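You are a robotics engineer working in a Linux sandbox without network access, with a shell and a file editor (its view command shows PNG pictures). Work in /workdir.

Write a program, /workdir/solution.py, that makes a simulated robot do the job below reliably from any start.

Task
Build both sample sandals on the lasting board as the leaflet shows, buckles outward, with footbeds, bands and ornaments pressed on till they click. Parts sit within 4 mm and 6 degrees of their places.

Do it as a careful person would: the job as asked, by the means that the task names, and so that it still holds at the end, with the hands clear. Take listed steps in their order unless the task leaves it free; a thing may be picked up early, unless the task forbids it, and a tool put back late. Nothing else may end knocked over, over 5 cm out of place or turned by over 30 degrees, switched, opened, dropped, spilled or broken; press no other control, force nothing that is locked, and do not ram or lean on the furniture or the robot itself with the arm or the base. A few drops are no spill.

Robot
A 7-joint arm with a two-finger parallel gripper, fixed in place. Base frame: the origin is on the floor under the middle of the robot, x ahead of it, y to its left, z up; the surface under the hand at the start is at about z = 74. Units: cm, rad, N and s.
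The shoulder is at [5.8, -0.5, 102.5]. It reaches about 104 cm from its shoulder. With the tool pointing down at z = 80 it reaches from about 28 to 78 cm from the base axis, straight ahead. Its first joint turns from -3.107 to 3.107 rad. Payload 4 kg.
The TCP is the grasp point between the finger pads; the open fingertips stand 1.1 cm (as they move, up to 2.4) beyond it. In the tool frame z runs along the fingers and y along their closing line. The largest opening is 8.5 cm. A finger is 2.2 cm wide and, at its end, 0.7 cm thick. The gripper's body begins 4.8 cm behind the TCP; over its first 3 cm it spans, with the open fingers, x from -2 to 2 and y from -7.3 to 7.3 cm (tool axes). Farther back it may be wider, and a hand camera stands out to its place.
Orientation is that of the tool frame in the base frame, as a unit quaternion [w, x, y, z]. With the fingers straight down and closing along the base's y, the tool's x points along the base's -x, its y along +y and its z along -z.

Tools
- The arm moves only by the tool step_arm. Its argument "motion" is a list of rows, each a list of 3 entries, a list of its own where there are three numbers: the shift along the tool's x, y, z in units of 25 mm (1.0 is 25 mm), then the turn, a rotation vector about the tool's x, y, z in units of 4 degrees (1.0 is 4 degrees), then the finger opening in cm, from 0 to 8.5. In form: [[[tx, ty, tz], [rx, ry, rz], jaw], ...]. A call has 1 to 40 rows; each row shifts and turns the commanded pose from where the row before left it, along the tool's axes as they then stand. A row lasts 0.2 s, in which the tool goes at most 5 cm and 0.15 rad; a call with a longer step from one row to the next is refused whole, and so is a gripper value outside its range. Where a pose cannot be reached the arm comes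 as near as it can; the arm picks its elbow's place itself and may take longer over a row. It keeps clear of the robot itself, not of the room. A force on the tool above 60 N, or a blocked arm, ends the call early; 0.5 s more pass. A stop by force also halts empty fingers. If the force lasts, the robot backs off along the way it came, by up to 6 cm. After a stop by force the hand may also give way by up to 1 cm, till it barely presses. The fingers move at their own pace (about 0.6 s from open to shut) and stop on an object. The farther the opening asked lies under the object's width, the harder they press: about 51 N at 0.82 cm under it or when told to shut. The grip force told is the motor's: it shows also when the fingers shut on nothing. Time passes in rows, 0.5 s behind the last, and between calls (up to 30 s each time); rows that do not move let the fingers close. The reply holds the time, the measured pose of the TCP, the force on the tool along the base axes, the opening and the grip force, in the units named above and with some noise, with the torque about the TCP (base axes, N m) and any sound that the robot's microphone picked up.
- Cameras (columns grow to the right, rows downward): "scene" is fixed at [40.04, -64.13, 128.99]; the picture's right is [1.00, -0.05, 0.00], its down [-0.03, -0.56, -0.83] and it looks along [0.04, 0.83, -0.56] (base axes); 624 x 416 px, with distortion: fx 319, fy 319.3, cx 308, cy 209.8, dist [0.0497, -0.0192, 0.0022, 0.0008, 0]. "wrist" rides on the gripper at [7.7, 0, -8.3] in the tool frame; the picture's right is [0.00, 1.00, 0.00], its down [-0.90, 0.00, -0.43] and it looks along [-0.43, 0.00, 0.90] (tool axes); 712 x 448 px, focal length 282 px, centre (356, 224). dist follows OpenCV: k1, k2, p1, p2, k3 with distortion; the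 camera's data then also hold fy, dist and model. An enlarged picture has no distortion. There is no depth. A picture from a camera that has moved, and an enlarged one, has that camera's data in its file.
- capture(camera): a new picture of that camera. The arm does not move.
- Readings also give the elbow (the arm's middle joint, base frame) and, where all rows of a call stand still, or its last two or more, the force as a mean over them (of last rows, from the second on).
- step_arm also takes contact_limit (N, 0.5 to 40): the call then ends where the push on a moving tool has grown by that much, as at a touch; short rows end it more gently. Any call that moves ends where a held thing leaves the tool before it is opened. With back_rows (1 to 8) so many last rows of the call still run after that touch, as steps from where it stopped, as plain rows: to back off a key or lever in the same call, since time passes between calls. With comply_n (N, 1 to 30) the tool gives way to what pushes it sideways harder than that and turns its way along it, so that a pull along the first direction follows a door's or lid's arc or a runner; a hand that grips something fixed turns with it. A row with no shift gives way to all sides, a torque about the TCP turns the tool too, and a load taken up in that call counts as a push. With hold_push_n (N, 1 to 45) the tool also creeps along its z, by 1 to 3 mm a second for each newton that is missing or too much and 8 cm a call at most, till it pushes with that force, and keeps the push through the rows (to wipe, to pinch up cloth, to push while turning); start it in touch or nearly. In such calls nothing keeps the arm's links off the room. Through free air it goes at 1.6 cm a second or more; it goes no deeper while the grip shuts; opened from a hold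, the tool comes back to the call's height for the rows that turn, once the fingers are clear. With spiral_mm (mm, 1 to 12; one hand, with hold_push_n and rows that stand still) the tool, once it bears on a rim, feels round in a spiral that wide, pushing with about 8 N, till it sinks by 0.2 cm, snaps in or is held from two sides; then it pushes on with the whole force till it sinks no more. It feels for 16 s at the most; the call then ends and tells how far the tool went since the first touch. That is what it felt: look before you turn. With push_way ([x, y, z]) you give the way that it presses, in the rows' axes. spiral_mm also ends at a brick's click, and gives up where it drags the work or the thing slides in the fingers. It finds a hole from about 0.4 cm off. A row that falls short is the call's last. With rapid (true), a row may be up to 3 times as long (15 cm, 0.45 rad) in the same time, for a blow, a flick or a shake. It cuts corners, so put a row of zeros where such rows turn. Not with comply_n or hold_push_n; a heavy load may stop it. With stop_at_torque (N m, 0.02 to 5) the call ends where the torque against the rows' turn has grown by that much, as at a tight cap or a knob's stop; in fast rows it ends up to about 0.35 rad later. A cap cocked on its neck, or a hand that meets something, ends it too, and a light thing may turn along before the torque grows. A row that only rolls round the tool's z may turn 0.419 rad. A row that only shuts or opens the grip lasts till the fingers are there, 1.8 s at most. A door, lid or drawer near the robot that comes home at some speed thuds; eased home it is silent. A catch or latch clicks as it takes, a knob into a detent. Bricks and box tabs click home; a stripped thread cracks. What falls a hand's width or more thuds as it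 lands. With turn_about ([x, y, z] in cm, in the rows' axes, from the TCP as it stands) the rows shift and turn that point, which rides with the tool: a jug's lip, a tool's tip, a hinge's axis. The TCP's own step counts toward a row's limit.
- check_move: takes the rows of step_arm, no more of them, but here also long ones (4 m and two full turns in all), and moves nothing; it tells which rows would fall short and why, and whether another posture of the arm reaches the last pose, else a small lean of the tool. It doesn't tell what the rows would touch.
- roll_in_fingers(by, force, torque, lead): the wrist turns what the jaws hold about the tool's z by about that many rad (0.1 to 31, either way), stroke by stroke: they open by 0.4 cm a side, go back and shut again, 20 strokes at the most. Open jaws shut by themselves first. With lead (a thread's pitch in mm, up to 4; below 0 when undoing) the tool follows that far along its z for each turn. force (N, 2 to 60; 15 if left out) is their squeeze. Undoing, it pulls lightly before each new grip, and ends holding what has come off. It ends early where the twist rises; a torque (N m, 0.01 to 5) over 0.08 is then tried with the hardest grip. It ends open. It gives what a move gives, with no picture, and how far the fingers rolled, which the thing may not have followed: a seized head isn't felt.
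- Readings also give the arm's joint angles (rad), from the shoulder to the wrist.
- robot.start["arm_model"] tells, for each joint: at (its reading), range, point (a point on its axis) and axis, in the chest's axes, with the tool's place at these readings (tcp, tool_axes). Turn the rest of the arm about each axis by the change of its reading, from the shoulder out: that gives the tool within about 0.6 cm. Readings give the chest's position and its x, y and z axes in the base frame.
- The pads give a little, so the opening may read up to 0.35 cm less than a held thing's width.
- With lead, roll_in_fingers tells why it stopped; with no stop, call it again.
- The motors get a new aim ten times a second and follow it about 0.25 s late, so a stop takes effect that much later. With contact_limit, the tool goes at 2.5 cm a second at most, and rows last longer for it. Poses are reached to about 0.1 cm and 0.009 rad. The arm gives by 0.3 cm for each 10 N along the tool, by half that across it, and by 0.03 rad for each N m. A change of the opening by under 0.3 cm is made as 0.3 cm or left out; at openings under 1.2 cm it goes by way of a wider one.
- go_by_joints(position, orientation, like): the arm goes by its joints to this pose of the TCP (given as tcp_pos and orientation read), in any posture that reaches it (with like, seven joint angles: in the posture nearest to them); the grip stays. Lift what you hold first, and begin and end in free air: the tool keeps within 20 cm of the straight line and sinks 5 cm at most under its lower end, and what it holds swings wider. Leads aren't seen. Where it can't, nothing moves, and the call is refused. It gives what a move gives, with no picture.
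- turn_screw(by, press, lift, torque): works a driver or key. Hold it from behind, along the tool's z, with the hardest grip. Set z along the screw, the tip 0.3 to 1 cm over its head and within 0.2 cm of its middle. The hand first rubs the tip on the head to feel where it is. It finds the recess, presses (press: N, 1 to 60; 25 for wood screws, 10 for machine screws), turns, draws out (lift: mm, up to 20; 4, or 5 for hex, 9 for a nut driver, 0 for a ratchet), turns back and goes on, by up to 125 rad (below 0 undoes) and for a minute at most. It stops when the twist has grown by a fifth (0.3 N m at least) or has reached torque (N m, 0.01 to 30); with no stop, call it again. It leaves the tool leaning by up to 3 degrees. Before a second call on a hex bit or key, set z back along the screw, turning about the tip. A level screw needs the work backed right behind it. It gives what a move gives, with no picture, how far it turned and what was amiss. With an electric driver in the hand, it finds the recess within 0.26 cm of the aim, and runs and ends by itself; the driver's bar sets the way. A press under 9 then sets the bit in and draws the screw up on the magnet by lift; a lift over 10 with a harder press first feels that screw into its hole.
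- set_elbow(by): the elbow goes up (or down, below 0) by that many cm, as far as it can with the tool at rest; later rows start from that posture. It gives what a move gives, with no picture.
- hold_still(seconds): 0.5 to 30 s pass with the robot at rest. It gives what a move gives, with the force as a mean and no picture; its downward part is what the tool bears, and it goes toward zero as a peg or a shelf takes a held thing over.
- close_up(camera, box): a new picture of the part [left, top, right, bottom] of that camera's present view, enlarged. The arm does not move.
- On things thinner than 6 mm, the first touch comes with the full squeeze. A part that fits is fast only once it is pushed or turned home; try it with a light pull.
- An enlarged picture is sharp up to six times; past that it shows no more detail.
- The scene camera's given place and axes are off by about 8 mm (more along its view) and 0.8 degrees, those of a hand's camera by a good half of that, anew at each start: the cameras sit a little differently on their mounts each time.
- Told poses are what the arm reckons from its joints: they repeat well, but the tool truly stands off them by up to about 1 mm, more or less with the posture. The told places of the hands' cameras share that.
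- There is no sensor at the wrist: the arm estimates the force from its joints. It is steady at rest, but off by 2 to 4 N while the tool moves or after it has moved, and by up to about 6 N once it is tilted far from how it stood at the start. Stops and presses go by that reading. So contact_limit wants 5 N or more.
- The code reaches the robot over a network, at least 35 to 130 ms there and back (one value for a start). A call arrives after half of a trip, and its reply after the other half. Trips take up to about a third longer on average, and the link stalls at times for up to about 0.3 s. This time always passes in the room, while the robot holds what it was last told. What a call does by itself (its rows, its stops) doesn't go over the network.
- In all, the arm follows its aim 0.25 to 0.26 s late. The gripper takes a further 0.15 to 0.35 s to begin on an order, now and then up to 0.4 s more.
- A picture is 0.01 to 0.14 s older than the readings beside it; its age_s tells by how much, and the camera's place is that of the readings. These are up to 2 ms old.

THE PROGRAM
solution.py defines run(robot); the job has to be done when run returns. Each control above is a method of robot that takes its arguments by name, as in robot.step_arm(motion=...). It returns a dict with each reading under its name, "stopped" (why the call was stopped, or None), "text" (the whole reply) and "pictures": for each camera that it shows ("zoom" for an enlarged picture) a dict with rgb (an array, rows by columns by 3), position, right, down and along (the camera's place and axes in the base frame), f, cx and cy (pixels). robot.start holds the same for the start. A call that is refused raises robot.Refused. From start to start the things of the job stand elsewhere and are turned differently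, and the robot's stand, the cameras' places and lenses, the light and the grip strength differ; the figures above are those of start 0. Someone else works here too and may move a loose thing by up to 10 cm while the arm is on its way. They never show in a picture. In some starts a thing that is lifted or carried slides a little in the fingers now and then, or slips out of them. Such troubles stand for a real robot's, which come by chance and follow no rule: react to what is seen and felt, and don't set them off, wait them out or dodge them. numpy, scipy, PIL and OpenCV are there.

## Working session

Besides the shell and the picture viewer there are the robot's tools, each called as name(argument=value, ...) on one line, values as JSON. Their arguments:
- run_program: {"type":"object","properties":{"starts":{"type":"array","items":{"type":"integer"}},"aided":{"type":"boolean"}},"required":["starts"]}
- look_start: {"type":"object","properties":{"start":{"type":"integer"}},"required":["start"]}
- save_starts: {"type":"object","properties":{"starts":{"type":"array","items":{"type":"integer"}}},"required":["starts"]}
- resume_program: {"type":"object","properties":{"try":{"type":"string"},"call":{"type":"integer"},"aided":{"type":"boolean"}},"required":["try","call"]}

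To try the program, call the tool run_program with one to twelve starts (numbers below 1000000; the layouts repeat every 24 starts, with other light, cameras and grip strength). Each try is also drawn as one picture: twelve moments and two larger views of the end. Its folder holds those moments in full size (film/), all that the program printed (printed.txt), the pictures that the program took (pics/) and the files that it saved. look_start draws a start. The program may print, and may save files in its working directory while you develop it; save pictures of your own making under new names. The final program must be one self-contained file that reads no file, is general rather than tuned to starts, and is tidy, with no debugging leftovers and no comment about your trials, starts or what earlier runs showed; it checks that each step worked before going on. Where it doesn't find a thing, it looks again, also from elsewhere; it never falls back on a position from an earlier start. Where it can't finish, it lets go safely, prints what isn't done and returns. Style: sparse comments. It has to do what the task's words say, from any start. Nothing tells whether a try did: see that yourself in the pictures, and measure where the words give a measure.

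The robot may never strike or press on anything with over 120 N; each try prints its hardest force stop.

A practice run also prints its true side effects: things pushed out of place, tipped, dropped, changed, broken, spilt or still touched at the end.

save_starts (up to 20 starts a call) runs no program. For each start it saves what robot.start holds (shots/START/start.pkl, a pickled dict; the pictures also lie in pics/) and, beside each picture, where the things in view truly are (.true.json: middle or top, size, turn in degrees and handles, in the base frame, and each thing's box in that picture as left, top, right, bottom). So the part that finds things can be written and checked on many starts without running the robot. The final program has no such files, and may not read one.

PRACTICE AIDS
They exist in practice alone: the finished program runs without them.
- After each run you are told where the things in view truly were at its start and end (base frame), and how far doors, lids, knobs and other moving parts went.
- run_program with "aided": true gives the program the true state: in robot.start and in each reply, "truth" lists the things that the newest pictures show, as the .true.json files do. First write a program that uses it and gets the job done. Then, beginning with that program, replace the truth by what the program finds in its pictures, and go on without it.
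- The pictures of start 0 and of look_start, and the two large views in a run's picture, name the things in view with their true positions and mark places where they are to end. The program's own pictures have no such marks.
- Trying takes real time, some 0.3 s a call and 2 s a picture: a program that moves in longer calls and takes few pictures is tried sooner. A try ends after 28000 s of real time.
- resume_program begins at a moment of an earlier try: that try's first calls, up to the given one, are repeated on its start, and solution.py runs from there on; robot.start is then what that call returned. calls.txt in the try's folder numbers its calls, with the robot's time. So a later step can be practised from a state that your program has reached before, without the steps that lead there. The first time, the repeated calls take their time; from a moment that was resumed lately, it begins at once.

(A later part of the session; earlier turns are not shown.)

```bash
cd /workdir && cat src/i_bench.py
```

```text
# ---------------------------------------------------------------- the bench

LEAFLET_BEFORE_BOARD = 20.8
LAST_HEIGHT, TALLEST = 8.0, 27.0
SWING = 0.45


def patch(T, xs, ys):
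    """Points over a rectangle of the plane of T."""
    return apply(T, grid(np.linspace(*xs, 5), np.linspace(*ys, 5), (0,)))


def clumps(points, size):
    """Splits points into groups no bigger than size."""
    while len(points) > 15:
        end = points[np.linalg.norm(points - points.mean(0), axis=1).argmax()]
        near = np.linalg.norm(points - end, axis=1) < size
        yield points[near]
        points = points[~near]


class Bench:
    """Keeps track of what lies where, and moves the arm between it."""

    def __init__(self, robot):
        self.arm = Arm(robot)
        self.eyes = Eyes(self.arm)
        self.camera = np.array(robot.start['pictures']['scene']['position'])
        self.parts, self.board_shape, self.last_shape = make_parts(), board_shape(), last_shape()
        self.small_parts = [part for part in self.parts if part.kind not in THICKNESS]
        self.board = self.leaflet = self.table = self.edge = None
        self.lasts, self.trail = [], []
        self.in_hand = self.held = self.grasp = self.width = self.picked_at = None
        self.grip_seen = False

    def room(self, without=None):
        if self.edge is None:
            return Room(self.camera, self.leaflet, TABLE + (TALLEST if self.leaflet is None else LAST_HEIGHT))
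        room = Room(self.camera, self.leaflet)
        room.heights[drawn([(hull_of((self.edge[:, None] + circle(12)).reshape(-1, 2)) + EXTENT) / CELL],
                           room.heights.shape) == 0] = TABLE + TALLEST
        room.add(self.board_shape, self.board)
        for place in self.lasts:
            room.add(self.last_shape, shift(z=1) @ place, 1.0)
        for part in self.parts:
            if part not in (without, self.in_hand) and part.pose is not None:
                room.add(part.shape, part.pose)
        return room

    def load(self):
        """Points of the held part in the tool frame; until it has been seen, a sole may have swung either way."""
        if self.in_hand is None:
            return None
        swings = (-SWING, 0, SWING) if self.in_hand.kind in THICKNESS and not self.grip_seen else (0,)
        pinch = shift(z=fingertip(self.arm.gap))
        return np.vstack([apply(pinch @ pose(turn(Y, swing)) @ inv(pinch) @ self.held, self.in_hand.points)
                          for swing in swings])

    def go(self, target):
        arm = self.arm
        for joints in self.room().route(arm.joints, joints_for(target)[0], arm.gap, self.load(), self.trail[-2:]):
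            self.trail.append(arm.joints)
            if arm.swing(joints):
                raise Trouble(f'the arm stopped on its way: {arm.stopped}')

    def look_at(self, points, distance, **wishes):
        self.go(self.eyes.viewpoint(self.room(), points, distance, **wishes))
        return self.eyes.look(points)

    def chart(self, view, middle, half, scale):
        return Chart(view, Room(self.camera, self.leaflet), self.table, np.r_[middle[:2], TABLE + 1], half, scale)

    def find_board(self):
        self.arm.glide(shift(z=max(2, TABLE + TALLEST + 9 - self.arm.tool[2, 3])) @ self.arm.tool, OPEN)
        start = heading(self.arm.tool[:3, 3] - SHOULDER)
        ways = np.r_[np.clip(start, -2.4, 0.6), np.arange(1.2, -2.8, -0.5)]
        for way in [ways[0], *sorted(ways[1:], key=lambda other: abs(other - start))]:
            with contextlib.suppress(Trouble):
                view = self.look_at(patch(planar(*SHOULDER[:2], way), (45, 80), (-40, 40)), 48, yaw=way)
                self.table = table_tint([view])
                self.board = spot_board(self.chart(view, view.camera[:3, 3], 60, 2), self.board_shape)
                if self.board is not None:
                    self.board = planar(*self.board[:2, 3], heading(self.board[:, 0]))
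                    return
        raise Trouble('the lasting board was not found')

    def find_leaflet(self, views):
        """Searches for the leaflet's edges ever more widely before the board, if need be from other sides."""
        shape, before_board = leaflet_shape(), self.board @ shift(-LEAFLET_BEFORE_BOARD)
        for _ in range(3):
            best = None, 0
            for play, angle in ((1.5, 0.03), (5, 0.12), (11, 0.25)):
                with contextlib.suppress(Trouble):
                    best = max(best, fit_level(views, shape, before_board, play, angle), key=lambda found: found[1])
                if best[1] > 0.7:
                    break
            log('leaflet', show(best[0]), round(best[1], 2))  #DEV
            if best[1] > 0.5:
                self.leaflet = best[0]
                return
            views = [self.look_at(patch(self.board, (-32, 8), (-26, 26)), 52, avoid=views)]
        raise Trouble('the leaflet was not found')

    def calibrate(self, views):
        for yaw, distance in ((0, 24), (1.6, 27), (-1.6, 27), (2.5, 30)):
            views.append(self.look_at(patch(self.board @ shift(z=BOARD_TOP), (-13, 13), (-11, 11)), distance,
                                      yaw=heading(self.board[:, 0]) + yaw))
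        for play in (1.5, 0.25):
            fits = [fit_any_height(view, self.board_shape, self.board, play) for view in views]
            good = [(view, place) for view, (place, share) in zip(views, fits) if share > 0.6]
            if len(good) < 3:
                raise Trouble('the lasting board was not seen well enough')
            self.board = self.eyes.calibrate([view for view, _ in good], self.board_shape, [place for _, place in good])
            for view in views:
                view.camera = view.told @ self.eyes.correction

    def carry_along(self, move, side=None):
        """Notes that one sandal, or else the board with both, is seen to have moved."""
        for part in self.parts:
            if part.done and side in (None, part.side):
                part.pose = move @ part.pose
        if side is None:
            self.board = move @ self.board

    def check_board(self):
        """Looks whether the board has been pushed; returns the view."""
        view = self.look_at(patch(self.board, (-18, 22), (-20, 20)), 42)
        for play, angle in ((0.5, 0.02), (4, 0.15), (11, 0.4)):
            place, share = fit_level([view], self.board_shape, self.board, play, angle, self.around(None))
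            log('board', tw(inv(self.board) @ place), round(share, 2))  #DEV
            if share > 0.6:
                if apart(place, self.board)[0] > 0.3 or apart(place, self.board)[1] > 0.02:
                    self.carry_along(place @ inv(self.board))
                break
        return view

    def overview(self, across):
        return self.look_at(patch(self.board, (-40, 26), (across - 21, across + 21)), 48)

    def get_bearings(self):
        self.find_board()
        middle = self.look_at(patch(self.board, (-26, 14), (-24, 24)), 48)
        self.find_leaflet([middle])
        sides = [self.overview(across) for across in (-38, 38)]
        self.calibrate([middle])
        views = [middle, *sides]
        for view in views:
            view.camera = view.told @ self.eyes.correction
        self.find_leaflet(views)
        self.map_table(views)
        self.sweep(views)
        checkpoint(self, 'survey')  #DEV

    def survey(self):
        if self.edge is not None: return  #DEV
        for tries_left in (2, 1, 0):
            try:
                return self.get_bearings()
            except Trouble:
                if not tries_left:
                    raise

    def map_table(self, views):
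        """Finds the table's outline and the lasts on it."""
        charts = [self.chart(view, self.board[:3, 3], 80, 3) for view in views]
        bare = shrunk(np.any([chart.plain for chart in charts], 0), 1)
        table = max(charts[0].blobs(swollen(bare, 8 * self.eyes.hard_light), 100), key=np.sum)
        self.edge = hull_of(charts[0].points[bare & table])
        self.lasts = []
        self.spot_lasts(charts)
        # So far they may have been partly hidden, and so be taken the wrong way round.
        if self.lasts:
            with contextlib.suppress(Trouble):
                area = np.vstack([patch(place, (-17, 17), (-7, 7)) for place in self.lasts])
                views.append(self.look_at(area, 42))
                self.spot_lasts([self.chart(views[-1], area.mean(0), 40, 3)])

    def spot_lasts(self, charts):
        found = []
        for chart in charts:
            yellow = chart.seen & (chart.colours[..., 2] < -0.75) & (chart.colours[..., 1] > 0) & self.on_table(chart)
            for blob in chart.blobs(binary_fill_holes(yellow), 30):
                middle, along = chart.points[blob].mean(0), np.linalg.eigh(np.cov(chart.points[blob].T))[1][:, -1]
                poses = [planar(*middle[:2], heading(way) + yaw)
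                         for way in (along, -along) for yaw in np.radians(range(-18, 19, 6))]
                found.append(chart.matches(blob, self.last_shape.hulls, poses, 1.0)[0])
        known, self.lasts = self.lasts, []
        for place in [place for _, place in sorted(found, key=lambda match: -match[0])] + known:
            if all(apart(place, other)[0] > 7 for other in self.lasts):
                self.lasts.append(place)

    def on_table(self, chart):
        return drawn([(self.edge - chart.origin) * chart.scale - 0.5], chart.seen.shape) > 0

    def unexplained(self, chart, margin):
        """Where the chart shows the table, or something on it that is not yet known."""
        known = chart.mask(self.board_shape.hulls, self.board)
        for place in self.lasts:
            known |= swollen(chart.mask(self.last_shape.hulls, place), 0.4 * chart.scale)
        for part in self.parts:
            if part.pose is not None:
                known |= chart.mask(part.shape.hulls, part.pose)
        return chart.seen & self.on_table(chart) & ~swollen(known, margin * chart.scale)

    def lost(self, kinds):
        return [part for part in self.parts if part.pose is None and part.kind in kinds]

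    def sweep(self, views, wanted=None):
        """Searches the views, and then the parts of the table that have been seen least, until no part is lost."""
        spots = grid(np.arange(-110, 110, 3.0), np.arange(-110, 110, 3.0), (TABLE + 1,))
        room = self.room()
        inside = drawn([(self.edge + EXTENT) / CELL], room.heights.shape)[tuple(cells(spots).T[::-1])] > 0
        spots = spots[inside & (room.to_leaflet(spots) > 1) & (np.linalg.norm(spots - SHOULDER, axis=1) < 106)]
        near = np.linalg.norm(spots[:, None] - spots, axis=2) < 17
        doubt, fresh, tried = np.ones(len(spots)), views, []
        for _ in range(8):
            self.search(fresh)
            for view in fresh:
                if wanted and (wanted.pose is None or wanted.upset):
                    self.retrieve(wanted, view, tried)
            if all(part.pose is not None for part in self.parts):
                return
            for view in fresh:
                doubt[np.all([in_sight(view, room, spots + way) for way in grid((-2, 2), (-2, 2), (0,))], 0)] *= 0.1
            chosen = near[(near @ doubt).argmax()]
            chosen = chosen & (doubt > 0.5 * doubt[chosen].max())
            doubt[chosen] *= 0.5
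            views, fresh = [*views], []
            with contextlib.suppress(Trouble):
                fresh.append(self.look_at(spots[chosen], 40, avoid=views))
            views += fresh

    def search(self, views):
        """Finds the lost parts that the views show, going closer for the small ones."""
        charts = [self.chart(view, view.camera[:3, 3], 1.2 * (view.camera[2, 3] - TABLE), 2.5) for view in views]
        for part in self.lost(THICKNESS):
            part.pose = max((spot_sole(chart, self.unexplained(chart, 0), part) for chart in charts),
                            key=lambda found: found[0], default=(0, None))[1]
        places = []
        for view in views:
            chart = self.chart(view, view.camera[:3, 3], 1.1 * (view.camera[2, 3] - TABLE), 5)
            odd = self.unexplained(chart, 0.7) & ~chart.bare & shrunk(self.on_table(chart), 4)
            for blob in chart.blobs(swollen(odd, 1), 2.5, 70):
                for points in clumps(chart.points[blob & odd], 8.5):
                    place = (points.min(0) + points.max(0)) / 2
                    places.append((unit(view.camera[:3, 3] - place)[2], place, points))
        left = []
        for _, place, points in sorted(places, key=lambda found: -found[0]):
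            if all(np.linalg.norm(place - other) > 2.5 for other, _ in left):
                left.append((place, points))
        while left and self.lost([*BANDS, *ORNAMENTS]):
            place, points = left.pop(np.argmin([np.linalg.norm(other - self.arm.tool[:3, 3]) for other, _ in left]))
            if not self.accounted_for(points):
                with contextlib.suppress(Trouble):
                    self.examine(place, np.linalg.norm(points - place, axis=1).max() + 2.5)

    def accounted_for(self, points):
        known = [apply(part.pose, part.points) for part in self.small_parts if part.pose is not None]
        return bool(known) and (KDTree(np.vstack(known)[:, :2]).query(points[:, :2])[0] < 1.5).mean() > 0.8

    def examine(self, place, radius):
        """Looks closely at a place and notes the small parts there."""
        self.go(self.eyes.viewpoint(self.hands_high(), patch(shift(*place), *[(-radius, radius)] * 2), 27))
        chart = self.chart(self.eyes.look(patch(shift(*place), *[(-radius, radius)] * 2)), place, radius + 1, 10)
        for _ in range(3):
            evidence = self.unexplained(chart, 0.1) & ~chart.bare
            blobs = chart.blobs(swollen(self.unexplained(chart, 0.5) & evidence, 2), 3.5)
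            middles = [(chart.points[blob].min(0) + chart.points[blob].max(0)) / 2 for blob in blobs]
            for middle in sorted(middles, key=lambda other: np.linalg.norm(other - place)):
                if np.linalg.norm(middle - place) < radius - 1.5:
                    part, T, share = identify(chart, evidence, middle, self.small_parts)
                    log('identify', part and part.name, show(T), round(share, 2))  #DEV
                    if part is not None and not part.done and (part.pose is None or share > 0.72):
                        part.pose, part.upset = T, part.upset and share < 0.9
                        break
            else:
                return

    def clues(self, view, part, middle, half, scale):
        things = [(self.board_shape, self.board, BOARD_TINT), *((self.last_shape, T, LAST_TINT) for T in self.lasts)]
        things += [(other.shape, other.pose, tint_of(other if other.kind in THICKNESS else part))
                   for other in self.parts if other.pose is not None and other is not part]
        chart = self.chart(view, middle, half, scale)
        chart.seen &= self.on_table(chart)
        return Clues(chart, part, things)

    def retrieve(self, part, view, tried):
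        """Looks from several sides at what may be the part in the view, however and on whatever that lies."""
        eye = view.camera[:3, 3]
        peaks = self.clues(view, part, eye, 1.1 * (eye[2] - TABLE), 6).peaks()
        peaks.sort(key=lambda peak: -peak[1] * np.exp(-np.linalg.norm(peak[0] - eye) / 40))
        log('peaks', *[(p[:2].round(1).tolist(), round(float(d), 2)) for p, d in peaks[:6]])  #DEV
        limit = len(tried) + 4
        for place, _ in peaks:
            if len(tried) < limit and all(np.linalg.norm(place - other) > 3 for other in tried):
                tried.append(place)
                with contextlib.suppress(Trouble):
                    part.pose, part.upset = self.study(part, place), False
                    return

    def study(self, part, place, seat=None):
        """The pose of a part that may lie any way round near the place. On its seat it need not stand out."""
        radius, clues = part.size / 2 + 3.5, []
        while len(clues) < 4:
            area = patch(shift(*place[:2], self.ground().height(place) + 1), *[(-radius, radius)] * 2)
            self.go(self.eyes.viewpoint(self.hands_high(), area, 20 + radius, avoid=[c.chart.view for c in clues]))
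            clues.append(self.clues(self.eyes.look(area), part, place, radius + 4, 12))
            if len(clues) == 1 and seat is None:
                peaks = [peak for peak in clues[0].peaks() if np.linalg.norm(peak[0] - place) < radius]
                if not peaks:
                    raise Trouble('nothing like it is there')
                place = max(peaks, key=lambda peak: peak[1])[0]
        ground = self.ground(part)
        if seat is None:
            guesses = likely_poses(clues, ground, part, meeting_point(clues, ground, part, place))
        else:
            above_seat = apply(seat, part.shape.points.mean(0)) + part.depth * Z
            guesses = [seat, *likely_poses(clues, ground, part, above_seat)]
        found, share = spot_fallen([c.chart.view for c in clues], ground, part, guesses, self.around(part))
        log('study', part.name, place.round(2).tolist(), [c.chart.view.call for c in clues], show(found), round(share, 2))  #DEV
        checkpoint(self, 'study')  #DEV
        if share < 0.58:
            raise Trouble('it is something else')
        return found

    def around(self, part):
        """The parts already on the sandals, which may hide this one."""
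        return [(other.shape, other.pose) for other in self.parts if other.done and other is not part]

    def ground(self, without=None):
        """What a part can lie on: the table, the board and the soles, each a little smaller than it is."""
        room = Room(self.camera)
        room.add(self.board_shape, self.board, 0)
        for part in self.parts:
            if part.kind in THICKNESS and part.pose is not None and part is not without:
                room.add(part.shape, part.pose, 0)
        room.heights = cv2.erode(room.heights, np.ones((5, 5)))
        return room

    def hands_high(self):
        """The room as it is while some parts may stand anywhere."""
        room = self.room()
        room.heights[room.heights < TABLE + TALLEST] += 6
        return room
```

```bash
cd /workdir && cat src/k_work.py src/z_run.py
```

```text
# ---------------------------------------------------------------- building

TRIES = 18
SQUEEZE = 1.0
GUIDE_FORCE, FULL_FORCE = 16.0, 48.0
NUDGED = [0.5, 0.5, 0.15, 0.005, 0.005, 0.02]


def padded(points, margin=1.0):
    return (points[:, None] + grid((-margin, margin), (-margin, margin), (0,))).reshape(-1, 3)


class Builder(Bench):
    """Puts the parts on, one by one."""

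    def seat(self, part):
        return (part.base.pose if part.base else self.board) @ part.seat

    def miss(self, part, place):
        """How far a part at the place is from its seat at most: sideways, and in height."""
        return mismatch(part, place, self.seat(part))

    def add(self, part):
        if part.done: return  #DEV
        for _ in range(TRIES):
            try:
                if self.in_hand is not None:
                    self.put_aside()
                if part.pose is None:
                    self.find(part)
                self.advance(part)
            except (Trouble, self.arm.robot.Refused) as trouble:
                print(f'{part.name}: {trouble}')
                log('TROUBLE', trouble)  #DEV
                part.pose, part.upset = None, True
                self.regain_balance()
            checkpoint(self, part.name)  #DEV
            if part.done:
                return
            if part.vain_searches > 3:
                break
        raise Trouble(f'the {part.name} would not go on')

    def regain_balance(self):
        """After a trouble: notes whether the part is still in the hand, and draws the hand up."""
        if self.in_hand is not None and self.width > THIN and not self.arm.squeezing:
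            self.in_hand = None
        higher = shift(z=3) @ self.arm.aim
        if self.arm.tool[2, 3] < TABLE + 16 and self.room().arm_clearance(joints_for(higher)[0]) > 1.8:
            self.arm.glide(higher)

    def find(self, part):
        self.arm.grip(OPEN)
        near = self.arm.tool[:3, 3] * [1, 1, 0] + TABLE * Z
        views = [self.look_at(patch(shift(*near), (-18, 18), (-18, 18)), 42)]
        if part.upset:
            views.append(self.check_board())
            seat = self.seat(part)
            if np.linalg.norm((near - seat[:3, 3])[:2]) < 12 or part.vain_searches:
                with contextlib.suppress(Trouble):
                    part.pose, part.upset = self.study(part, seat[:3, 3], seat), False
        self.sweep(views, part)
        part.vain_searches = part.vain_searches + 1 if part.pose is None else 0
        if part.pose is None:
            self.forget_near(near, np.inf)
            raise Trouble('it was not found')

    def advance(self, part):
        """Brings the part one move nearer to its seat."""
        sideways, height = self.miss(part, part.pose)
        if sideways < 0.5 and height < 0.9 and part.clicked:
            part.done = True
            return
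        if sideways < 0.5 and height < 0.9 and part.presses < 3:
            return self.press_home(part)
        if sideways < 0.3 and height < 0.25:
            part.done = True
            return print(f'{part.name}: it sits home, but no click was heard')
        room = self.room(part)
        final = free_costs(room, part, self.seat(part), 2.0)[part.twins].min(0)
        here = free_costs(room, part, part.pose)
        direct = (here + final).min()
        log('advance', part.name, show(part.pose), 'direct', round(direct, 2), 'here', round(here.min(), 2), 'final', round(final.min(), 2))  #DEV
        flat = part.kind not in BANDS and part.pose[2, 2] > 0.99 and part.pose[2, 3] < TABLE + 0.3
        if flat and (np.isinf(here).all() or part.kind in THICKNESS and direct > final.min() + 1.5):
            worst = min(direct - 0.7, final.min() + 2.5) if np.isfinite(here).any() else np.inf
            for costs in (final, np.zeros(len(final))):
                drag = plan_drag(room, part, costs, self.edge, worst)
                if drag is not None:
                    return self.drag(part, *drag)
                if np.isfinite(here).any():
                    break
        grasp, place = plan_transfer(room, part, here, final, self.edge)
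        if grasp is None:
            return self.shove(part, *plan_shove(room, part))
        self.pick(part, grasp)
        if place is None:
            self.mount(part)
        else:
            self.put_down(place)

    def sighted(self, part, view, least):
        """Measures a resting part anew, if the view shows it near where it was last seen."""
        for play, angle in ((0.6, 0.1), (1.8, 0.35)):
            with contextlib.suppress(Trouble):
                place, share = fit_level([view], part.shape, part.pose, play, angle, self.around(part))
                log('sight', show(part.pose), show(place), round(share, 2))  #DEV
                if share > least:
                    part.pose = buckle_righted(view, part, place)
                    return True
        return False

    def approach(self, part, grasp):
        """Brings the hand over a resting part, making sure that this still lies where it was seen."""
        expected = apply(part.pose, part.points)
        self.go(shift(z=RISE) @ part.pose @ grasp)
        hidden = self.eyes.misses(apply(inv(self.arm.tool), expected)).mean() > 0.5
        seen = not hidden and self.sighted(part, self.eyes.look(padded(expected, 1.5)), 0.62)
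        if not seen and not self.sighted(part, self.look_at(padded(expected, 2.5), 30), 0.5):
            raise Trouble('it is not where it was')
        moved = np.linalg.norm(apply(part.pose, part.points) - expected, axis=1).max()
        goal = part.pose @ grasp
        if moved > 3 or moved > 0.5 and not self.room(part).allows(goal[None], self.arm.jaw, over=-0.1)[0]:
            raise Trouble('it lies otherwise than was thought')
        if not seen:
            self.go(shift(z=RISE) @ goal)
        self.arm.move(shift(z=RISE - 1) @ goal)
        return goal

    def forget_near(self, place, reach=16):
        for part in self.parts:
            if not part.done and part.pose is not None and np.linalg.norm(part.pose[:2, 3] - place[:2]) < reach:
                part.pose = None

    def drag(self, part, tool, way):
        log('drag', show(tool), way.round(1))  #DEV
        arm = self.arm
        arm.grip(PRESS_GAP)
        tool = self.approach(part, inv(part.pose) @ tool)
        arm.touch(shift(z=1) @ tool, step=0.4)
        if arm.tool[2, 3] < tool[2, 3] + 1.4:
            arm.touch(shift(z=0.2 - part.top[2]) @ tool)
        part.pose = None
        if abs(arm.tool[2, 3] - tool[2, 3]) > 0.45:
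            raise Trouble('the fingers did not come down on its top')
        arm.move(shift(z=-0.15) @ arm.aim)
        arm.move(shift(*way) @ arm.aim, step=0.6)
        arm.lift_off(3.5)
        self.find(part)

    def shove(self, part, tool, way):
        log('shove', show(tool), way.round(1))  #DEV
        arm = self.arm
        arm.grip(PRESS_GAP)
        tool = self.approach(part, inv(part.pose) @ tool)
        part.shoves += 1
        part.pose, part.upset = None, True
        arm.touch(tool, step=0.4)
        arm.touch(shift(*way) @ arm.aim, step=0.4)
        arm.glide(shift(*-0.3 * unit(way)) @ arm.aim)
        arm.lift_off(RISE)

    def pick(self, part, choice):
        arm, grasp, width = self.arm, part.grasps[choice], part.widths[choice]
        log('pick', grasp[:3, 3].round(2), 'width', round(width, 2), 'lean', np.degrees(np.arctan2((part.pose @ grasp)[2, 0], -(part.pose @ grasp)[2, 2])).round())  #DEV
        arm.grip(opening(width))
        goal = self.approach(part, grasp)
        # If it has to be picked up again, other grasps get their turn.
        alike = np.abs(part.grasps - grasp).max((1, 2)) < 0.7
        part.costs = part.costs + 0.2 * alike * (part.picks > 0)
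        part.picks += 1
        arm.touch(goal, step=0.4, near=0.35)
        if arm.tool[2, 3] > goal[2, 3] + 0.35:
            part.costs = part.costs + alike
            self.forget_near(goal[:3, 3])
            raise Trouble('the fingers came down on something')
        arm.grip(width - SQUEEZE)
        if abs(arm.gap - width) > 1 or width > THIN and not arm.squeezing:
            arm.grip(opening(width))
            raise Trouble('the fingers missed it')
        held = inv(arm.tool) @ part.pose
        self.in_hand, self.grasp, self.width, self.picked_at = part, grasp, width, goal
        self.held, self.grip_seen = shift(y=-(held @ grasp)[1, 3]) @ held, False
        arm.move(shift(z=RISE) @ arm.aim, step=1.5)

    def look_at_load(self):
        return self.eyes.look(padded(apply(self.arm.tool, self.load())))

    def weigh_up(self, view):
        """Measures how the part sits in the fingers; it may have slid and swung about their closing line."""
        part, expected = self.in_hand, view.tool @ self.held
        squeezed = (self.arm.gap - 0.16) / self.width if part.kind == 'outsole' else 1
        shape, pinch = part.shape.squeezed(self.held, squeezed), inv(self.held) @ shift(z=fingertip(self.width) - 0.5)
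        frame = pinch @ pose(turn(Y, np.arctan2(pinch[2, 0], pinch[2, 2])))
        guesses = [(expected, [0.3, 0.2, 0.25, 0.02, 0.03, 0.025]), (expected, [0.6, 0.15, 0.3, 0.03, 0.1, 0.2])]
        guesses += [(expected @ frame @ pose(turn(Y, swing)) @ inv(frame), [1.1, 0.15, 1.2, 0.03, 0.1, 0.04])
                    for swing in np.radians(sorted(range(-40, 41, 8), key=abs))]
        place, share = None, 0
        for k, (guess, spread) in enumerate(guesses):
            with contextlib.suppress(Trouble):
                found = fit([view], shape, guess, spread, frame, self.around(part))
                place, share = found if found[1] > share + 0.04 * (k > 0) else (place, share)
            if share > 0.87:
                break
        log('in hand', k, place is not None and tw(inv(view.tool) @ place @ inv(self.held)), round(share, 2))  #DEV
        self.grip_seen = share > 0.65
        if not self.grip_seen:
            raise Trouble('it has slid in the fingers')
        self.held = inv(view.tool) @ place
        if buckle_righted(view, part, place) is not place:
            raise Trouble('its buckle is on the other side')

    def let_go(self):
        part, arm = self.in_hand, self.arm
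        part.pose, self.in_hand = arm.tool @ self.held, None
        arm.grip(opening(self.width))
        arm.move(shift(z=RISE) @ arm.aim)

    def put_down(self, place):
        part, arm = self.in_hand, self.arm
        log('put down', show(place))  #DEV
        self.go(shift(z=RISE) @ place @ inv(self.held))
        if self.width > THIN:
            self.weigh_up(self.look_at_load())
        goal = place @ inv(self.held)
        arm.move(shift(z=3) @ goal)
        arm.touch(shift(z=0.6) @ goal, step=0.4)
        if arm.tool[2, 3] > goal[2, 3] + 0.9:
            self.forget_near(place[:3, 3])
            raise Trouble('something lies where it was to be put down')
        arm.touch(shift(z=-0.15) @ goal)
        self.let_go()
        part.pose = place
        if not part.lies_flat(place):
            part.pose, part.upset = None, True

    def put_aside(self):
        """Puts the part back where it was picked up, however it sits in the fingers."""
        part, sag = self.in_hand, TABLE - apply(self.picked_at, self.load())[:, 2].min()
        self.go(shift(z=4 + max(sag, 0)) @ self.picked_at)
        self.arm.touch(self.picked_at, step=0.3)
        self.let_go()
        part.pose = None

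    def hidden_share(self, tool, points):
        """How many of the points the hand and its load would hide from the camera."""
        eye, local = self.eyes.mount[:3, 3], apply(inv(tool), points)
        rays = local[:, None] + np.linspace(0, 1, 100)[:, None] * (eye - local)[:, None]
        return np.mean(self.eyes.misses(local) | self.in_hand.shape.contains(apply(inv(self.held), rays)).any(1))

    def hover(self, part):
        """Holds the part above its seat so that the camera sees both; returns which way round it will go on."""
        room, seat = self.room(), self.seat(part)
        goals = seat @ part.symmetries @ inv(self.held)
        feet = apply(seat, part.points[part.points[:, 2] < 0.01]) + part.depth * Z
        joints, slack = joints_for(goals)
        costs = (np.arccos(np.clip(-goals[:, 2, 2], -1, 1)) ** 2 + 4 * np.maximum(0.25 - slack, 0)
                 + 0.03 * np.abs(joints - self.arm.joints).max(1))
        for k in np.argsort(costs):
            if not room.allows(goals[k][None], opening(self.width), over=-0.25)[0]:
                continue
            heights, shares = part.depth + np.array([3, 4.5, 2]), (0, 0.5, 1)
            ahead = unit(goals[k][:3, 0] * [1, 1, 0])
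            if part.kind in THICKNESS:
                heights, shares = (heights, shares) if self.grip_seen else ((8, 9.5, 11), (1,))
                offsets = [seat[:3, 1] * way * 7.5 + up * Z for way in (-part.side, part.side) for up in heights]
            else:
                offsets = [across * np.cross(Z, ahead) - back * ahead + up * Z
                           for across, back, up in grid((0, 2.5, -2.5), (3, 2, 4.5, 1, 0, -2), heights)]
                offsets.sort(key=lambda offset: self.hidden_share(shift(*offset) @ goals[k], feet) // 0.26)
            for offset in offsets:
                tools = pose(p=offset * grid(shares, (1,))[:, [0, 0, 1]]) @ goals[k]
                if room.allows(tools, self.arm.gap, self.load(), over=0.3).all():
                    log('hover', (offset @ goals[k][:3, :3]).round(1))  #DEV
                    self.go(tools[-1])
                    return part.symmetries[k], offset[2]
        raise Trouble('it cannot be put on as it is held')

    def sight_base(self, part, view):
        """Measures the base in the same picture as the held part, so that the camera's errors cancel."""
        base = part.base if part.base and part.base.base else None
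        shape, expected = (base.shape, base.pose) if base else (self.board_shape, self.board)
        others = [(part.shape, view.tool @ self.held), *self.around(base)]
        level = shift(*shape.points.mean(0))
        across_view = level @ pose((inv(expected) @ view.camera)[:3, :3])
        place, share = None, 0
        for frame, spread in ((level, NUDGED), (level, [1.0, 1.0, 0.2, 0.005, 0.005, 0.03]),
                              (across_view, [0.7, 0.7, 0.4, 0.008, 0.008, 0.008])):
            found = fit([view], shape, expected, spread, frame, others)
            place, share = found if found[1] > share + 0.05 else (place, share)
            log('base', show(expected), tw(inv(expected) @ found[0]), round(found[1], 2))  #DEV
            if share > 0.7:
                break
        if share < 0.45:
            raise Trouble('its base is not where it was')
        if part.kind in BANDS:
            # Seen at a slant, the outline tells only roughly where along the sole the slots lie.
            slots = Shape()
            add_slots(slots, part.kind, part.side, THICKNESS['footbed'] - 0.07, 0.07)
            with contextlib.suppress(Trouble):
                closer, share = fit([view], slots, place, [0.35, 0.1, 0.01, 0.001, 0.001, 0.005],
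                                    shift(*slots.points.mean(0)), others)
                log('slots', tw(inv(place) @ closer), round(share, 2))  #DEV
                place = closer if share > 0.7 else place
        self.carry_along(place @ inv(expected), part.side if base else None)

    def has_turned(self):
        """Looks whether the held part has turned in the fingers since it was last seen."""
        before = self.held
        self.weigh_up(self.look_at_load())
        return apart(before, self.held)[1] > 0.07

    def push_on(self, part, goal):
        """Lowers the held part onto its seat and presses; tells whether it has gone in far enough to be let go."""
        arm, clicks, home = self.arm, self.arm.clicks, goal[2, 3]
        entered = home + (0.17 if part.kind in ORNAMENTS else 0.35 if part.base else 0.55)

        def on_rim():
            return arm.clicks == clicks and entered - 0.05 < arm.tool[2, 3] < home + part.depth + 0.3

        arm.touch(shift(z=part.depth + 0.5) @ goal, step=0.4)
        if part.kind == 'flower' and self.has_turned():
            return False
        if arm.tool[2, 3] < home + part.depth + 0.9:
            arm.glide(rest=1)
            arm.touch(shift(z=-0.2) @ goal)
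        log('touched', (arm.tool - goal)[:3, 3].round(2))  #DEV
        if part.base and on_rim():
            arm.press(GUIDE_FORCE, home + 0.12)
            log('guided', (arm.tool - goal)[:3, 3].round(2))  #DEV
        if part.base and on_rim():
            arm.feel_round(GUIDE_FORCE)
            log('felt', (arm.tool - goal)[:3, 3].round(2))  #DEV
        went_in = arm.tool[2, 3] < entered
        if went_in and part.clicks and arm.clicks == clicks:
            arm.press(FULL_FORCE, home - 0.3)
            log('pressed', (arm.tool - goal)[:3, 3].round(2))  #DEV
        part.clicked, part.presses = arm.clicks > clicks, 0
        if went_in and part.kind not in THICKNESS and not part.clicked:
            # It may only have given way in the fingers.
            self.weigh_up(self.look_at_load())
            sideways, height = self.miss(part, arm.tool @ self.held)
            log('unclicked', round(sideways, 2), round(height, 2))  #DEV
            went_in = sideways < 0.5 and height < part.depth - 0.15
        return went_in or part.clicked

    def mount(self, part):
        arm = self.arm
        if part.kind in THICKNESS:
            self.hover(part)
            self.weigh_up(self.look_at_load())
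        for _ in range(4):
            turned, height = self.hover(part)
            both = np.vstack([apply(T, part.points) for T in (arm.tool @ self.held, self.seat(part))])
            view = self.eyes.look(padded(both, 1.5))
            self.weigh_up(view)
            if part.kind in ORNAMENTS and (self.grasp @ self.held)[2, 2] < 0.97:
                raise Trouble('it has tipped in the fingers')
            self.sight_base(part, view)
            goal = self.seat(part) @ turned @ inv(self.held)
            if not self.room().allows(goal[None], opening(self.width), over=-0.25)[0]:
                continue
            arm.move(shift(z=height) @ goal)
            if self.push_on(part, goal):
                self.let_go()
                part.pose = self.seat(part) @ turned
                return self.inspect(part)
            arm.move(shift(z=height + goal[2, 3] - arm.aim[2, 3]) @ arm.aim, step=0.6)
        raise Trouble('it does not go in')

    def inspect(self, part):
        """Measures a part that has just been put on."""
        view = self.eyes.look(padded(apply(part.pose, part.points)))
        expected, others, best = part.pose, self.around(part), (None, 0)
        frame, rise = shift(*part.shape.points.mean(0)), 0.05 if part.clicked else 0.2
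        for play, angle, search in ((0.1, 0.01, False), (0.5, 0.05, True)):
            found = fit([view], part.shape, expected, [play, play, rise, 0.01, 0.01, angle], frame, others, search)
            best = max(best, found, key=lambda other: other[1])
            log('inspect', tw(inv(self.seat(part)) @ best[0]), round(best[1], 2))  #DEV
            if best[1] > 0.75:
                break
        part.pose = best[0] if best[1] > 0.55 else expected if part.clicked else None
        if part.pose is None:
            raise Trouble('it is not on its seat')
        sideways, height = self.miss(part, part.pose)
        log('miss', round(sideways, 2), round(height, 2), part.clicked)  #DEV
        part.done = part.clicked or (not part.clicks and sideways < (0.35 if part.base else 0.21) and height < 0.3)

    def press_home(self, part):
        """Presses on top of a part that sits on its seat; an outsole is also eased into its recess."""
        arm, clicks, seat = self.arm, self.arm.clicks, self.seat(part)
        spots = [part.top] if part.base else [part.top + x * X for x in (-9.5, 0, 3)]
        spot = max(spots, key=lambda spot: np.linalg.norm(apply(seat, spot) - apply(part.pose, spot)))
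        point, along = apply(part.pose, spot), heading(seat[:, 0])
        tools = fingertip_poses(point, [along, along + np.pi])
        tool = first_allowed(self.room(part), tools, PRESS_GAP, [0 * Z, RISE * Z])
        if tool is None:
            raise Trouble('its top cannot be reached')
        arm.grip(PRESS_GAP)
        self.go(shift(z=3) @ tool)
        arm.move(shift(z=1.5) @ tool, rest=1)
        arm.touch(shift(z=-0.5) @ tool)
        if not part.base:
            way = (apply(seat, spot) - point) * [1, 1, 0]
            arm.move(shift(z=-0.15) @ arm.aim)
            arm.move(shift(*(way + 0.15 * unit(way))) @ arm.aim, step=0.15, rest=1)
        elif arm.clicks == clicks:
            arm.press(FULL_FORCE + 3 * part.presses if part.clicks else GUIDE_FORCE, tool[2, 3] - 1.5)
        part.presses += 1
        part.clicked = arm.clicks > clicks
        if part.clicked:
            part.pose = shift(z=(seat - part.pose)[2, 3]) @ part.pose
        arm.lift_off(RISE)
        arm.grip(OPEN)
        self.inspect(part)

    def check(self):
        """Looks the finished sandals over against the board; returns the parts that are not seen to sit right."""
        self.arm.grip(OPEN)
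        area = patch(self.board @ shift(z=BOARD_TOP + 3), (-13, 13), (-11, 11))
        doubtful = [part for part in self.parts if part.clicks]
        for yaw in (0, 1.6, -1.6, 2.5):
            view = self.look_at(area, 25, yaw=heading(self.board[:, 0]) + yaw)
            board = fit([view], self.board_shape, self.board, NUDGED, others=self.around(None))[0]
            doubtful = [part for part in doubtful if not self.sits_right(part, view, board)]
            if not doubtful:
                break
        return doubtful

    def sits_right(self, part, view, board):
        seat = functools.reduce(np.matmul, [other.seat for other in [part, *part.bases()][::-1]], board)
        try:
            place, share = fit([view], part.shape, board @ inv(self.board) @ part.pose,
                               [0.4, 0.4, 0.1, 0.01, 0.01, 0.05], others=self.around(part))
        except Trouble:
            return False
        log('check', part.name, tw(inv(seat) @ place), round(share, 2))  #DEV
        return share > 0.5 and apart(place, seat)[0] < 0.4

    def stand_clear(self):
        """Leaves the hand empty, open and well above the bench."""
        arm = self.arm
        if self.in_hand is not None:
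            try:
                self.put_aside()
            except Trouble:
                arm.glide(shift(z=TABLE - arm.tool[2, 3]) @ arm.tool, step=0.5, contact_limit=6)
                self.let_go()
        if arm.tool[2, 3] < TABLE + 20:
            for up in (14, 9, 4):
                if self.room().allows(shift(z=up) @ arm.aim[None], arm.jaw)[0]:
                    arm.glide(shift(z=up) @ arm.aim)
                    break
        arm.grip(OPEN)


def run(robot):
    builder = begin(robot, Builder)  #DEV builder = Builder(robot)
    try:
        builder.survey()
        for part in builder.parts:
            builder.add(part)
        for part in builder.check():
            print(f'The {part.name} went on, but was not seen to sit right at the end.')
    except Exception as trouble:
        import traceback; traceback.print_exc()  #DEV
        print(f'Stopped: {trouble}.')
    with contextlib.suppress(Trouble, robot.Refused):
        builder.stand_clear()
    missing = [part.name for part in builder.parts if not part.done]
    print(f"Not done: {', '.join(missing)}." if missing else 'Both sandals are built.')
    dump(builder)  #DEV
```

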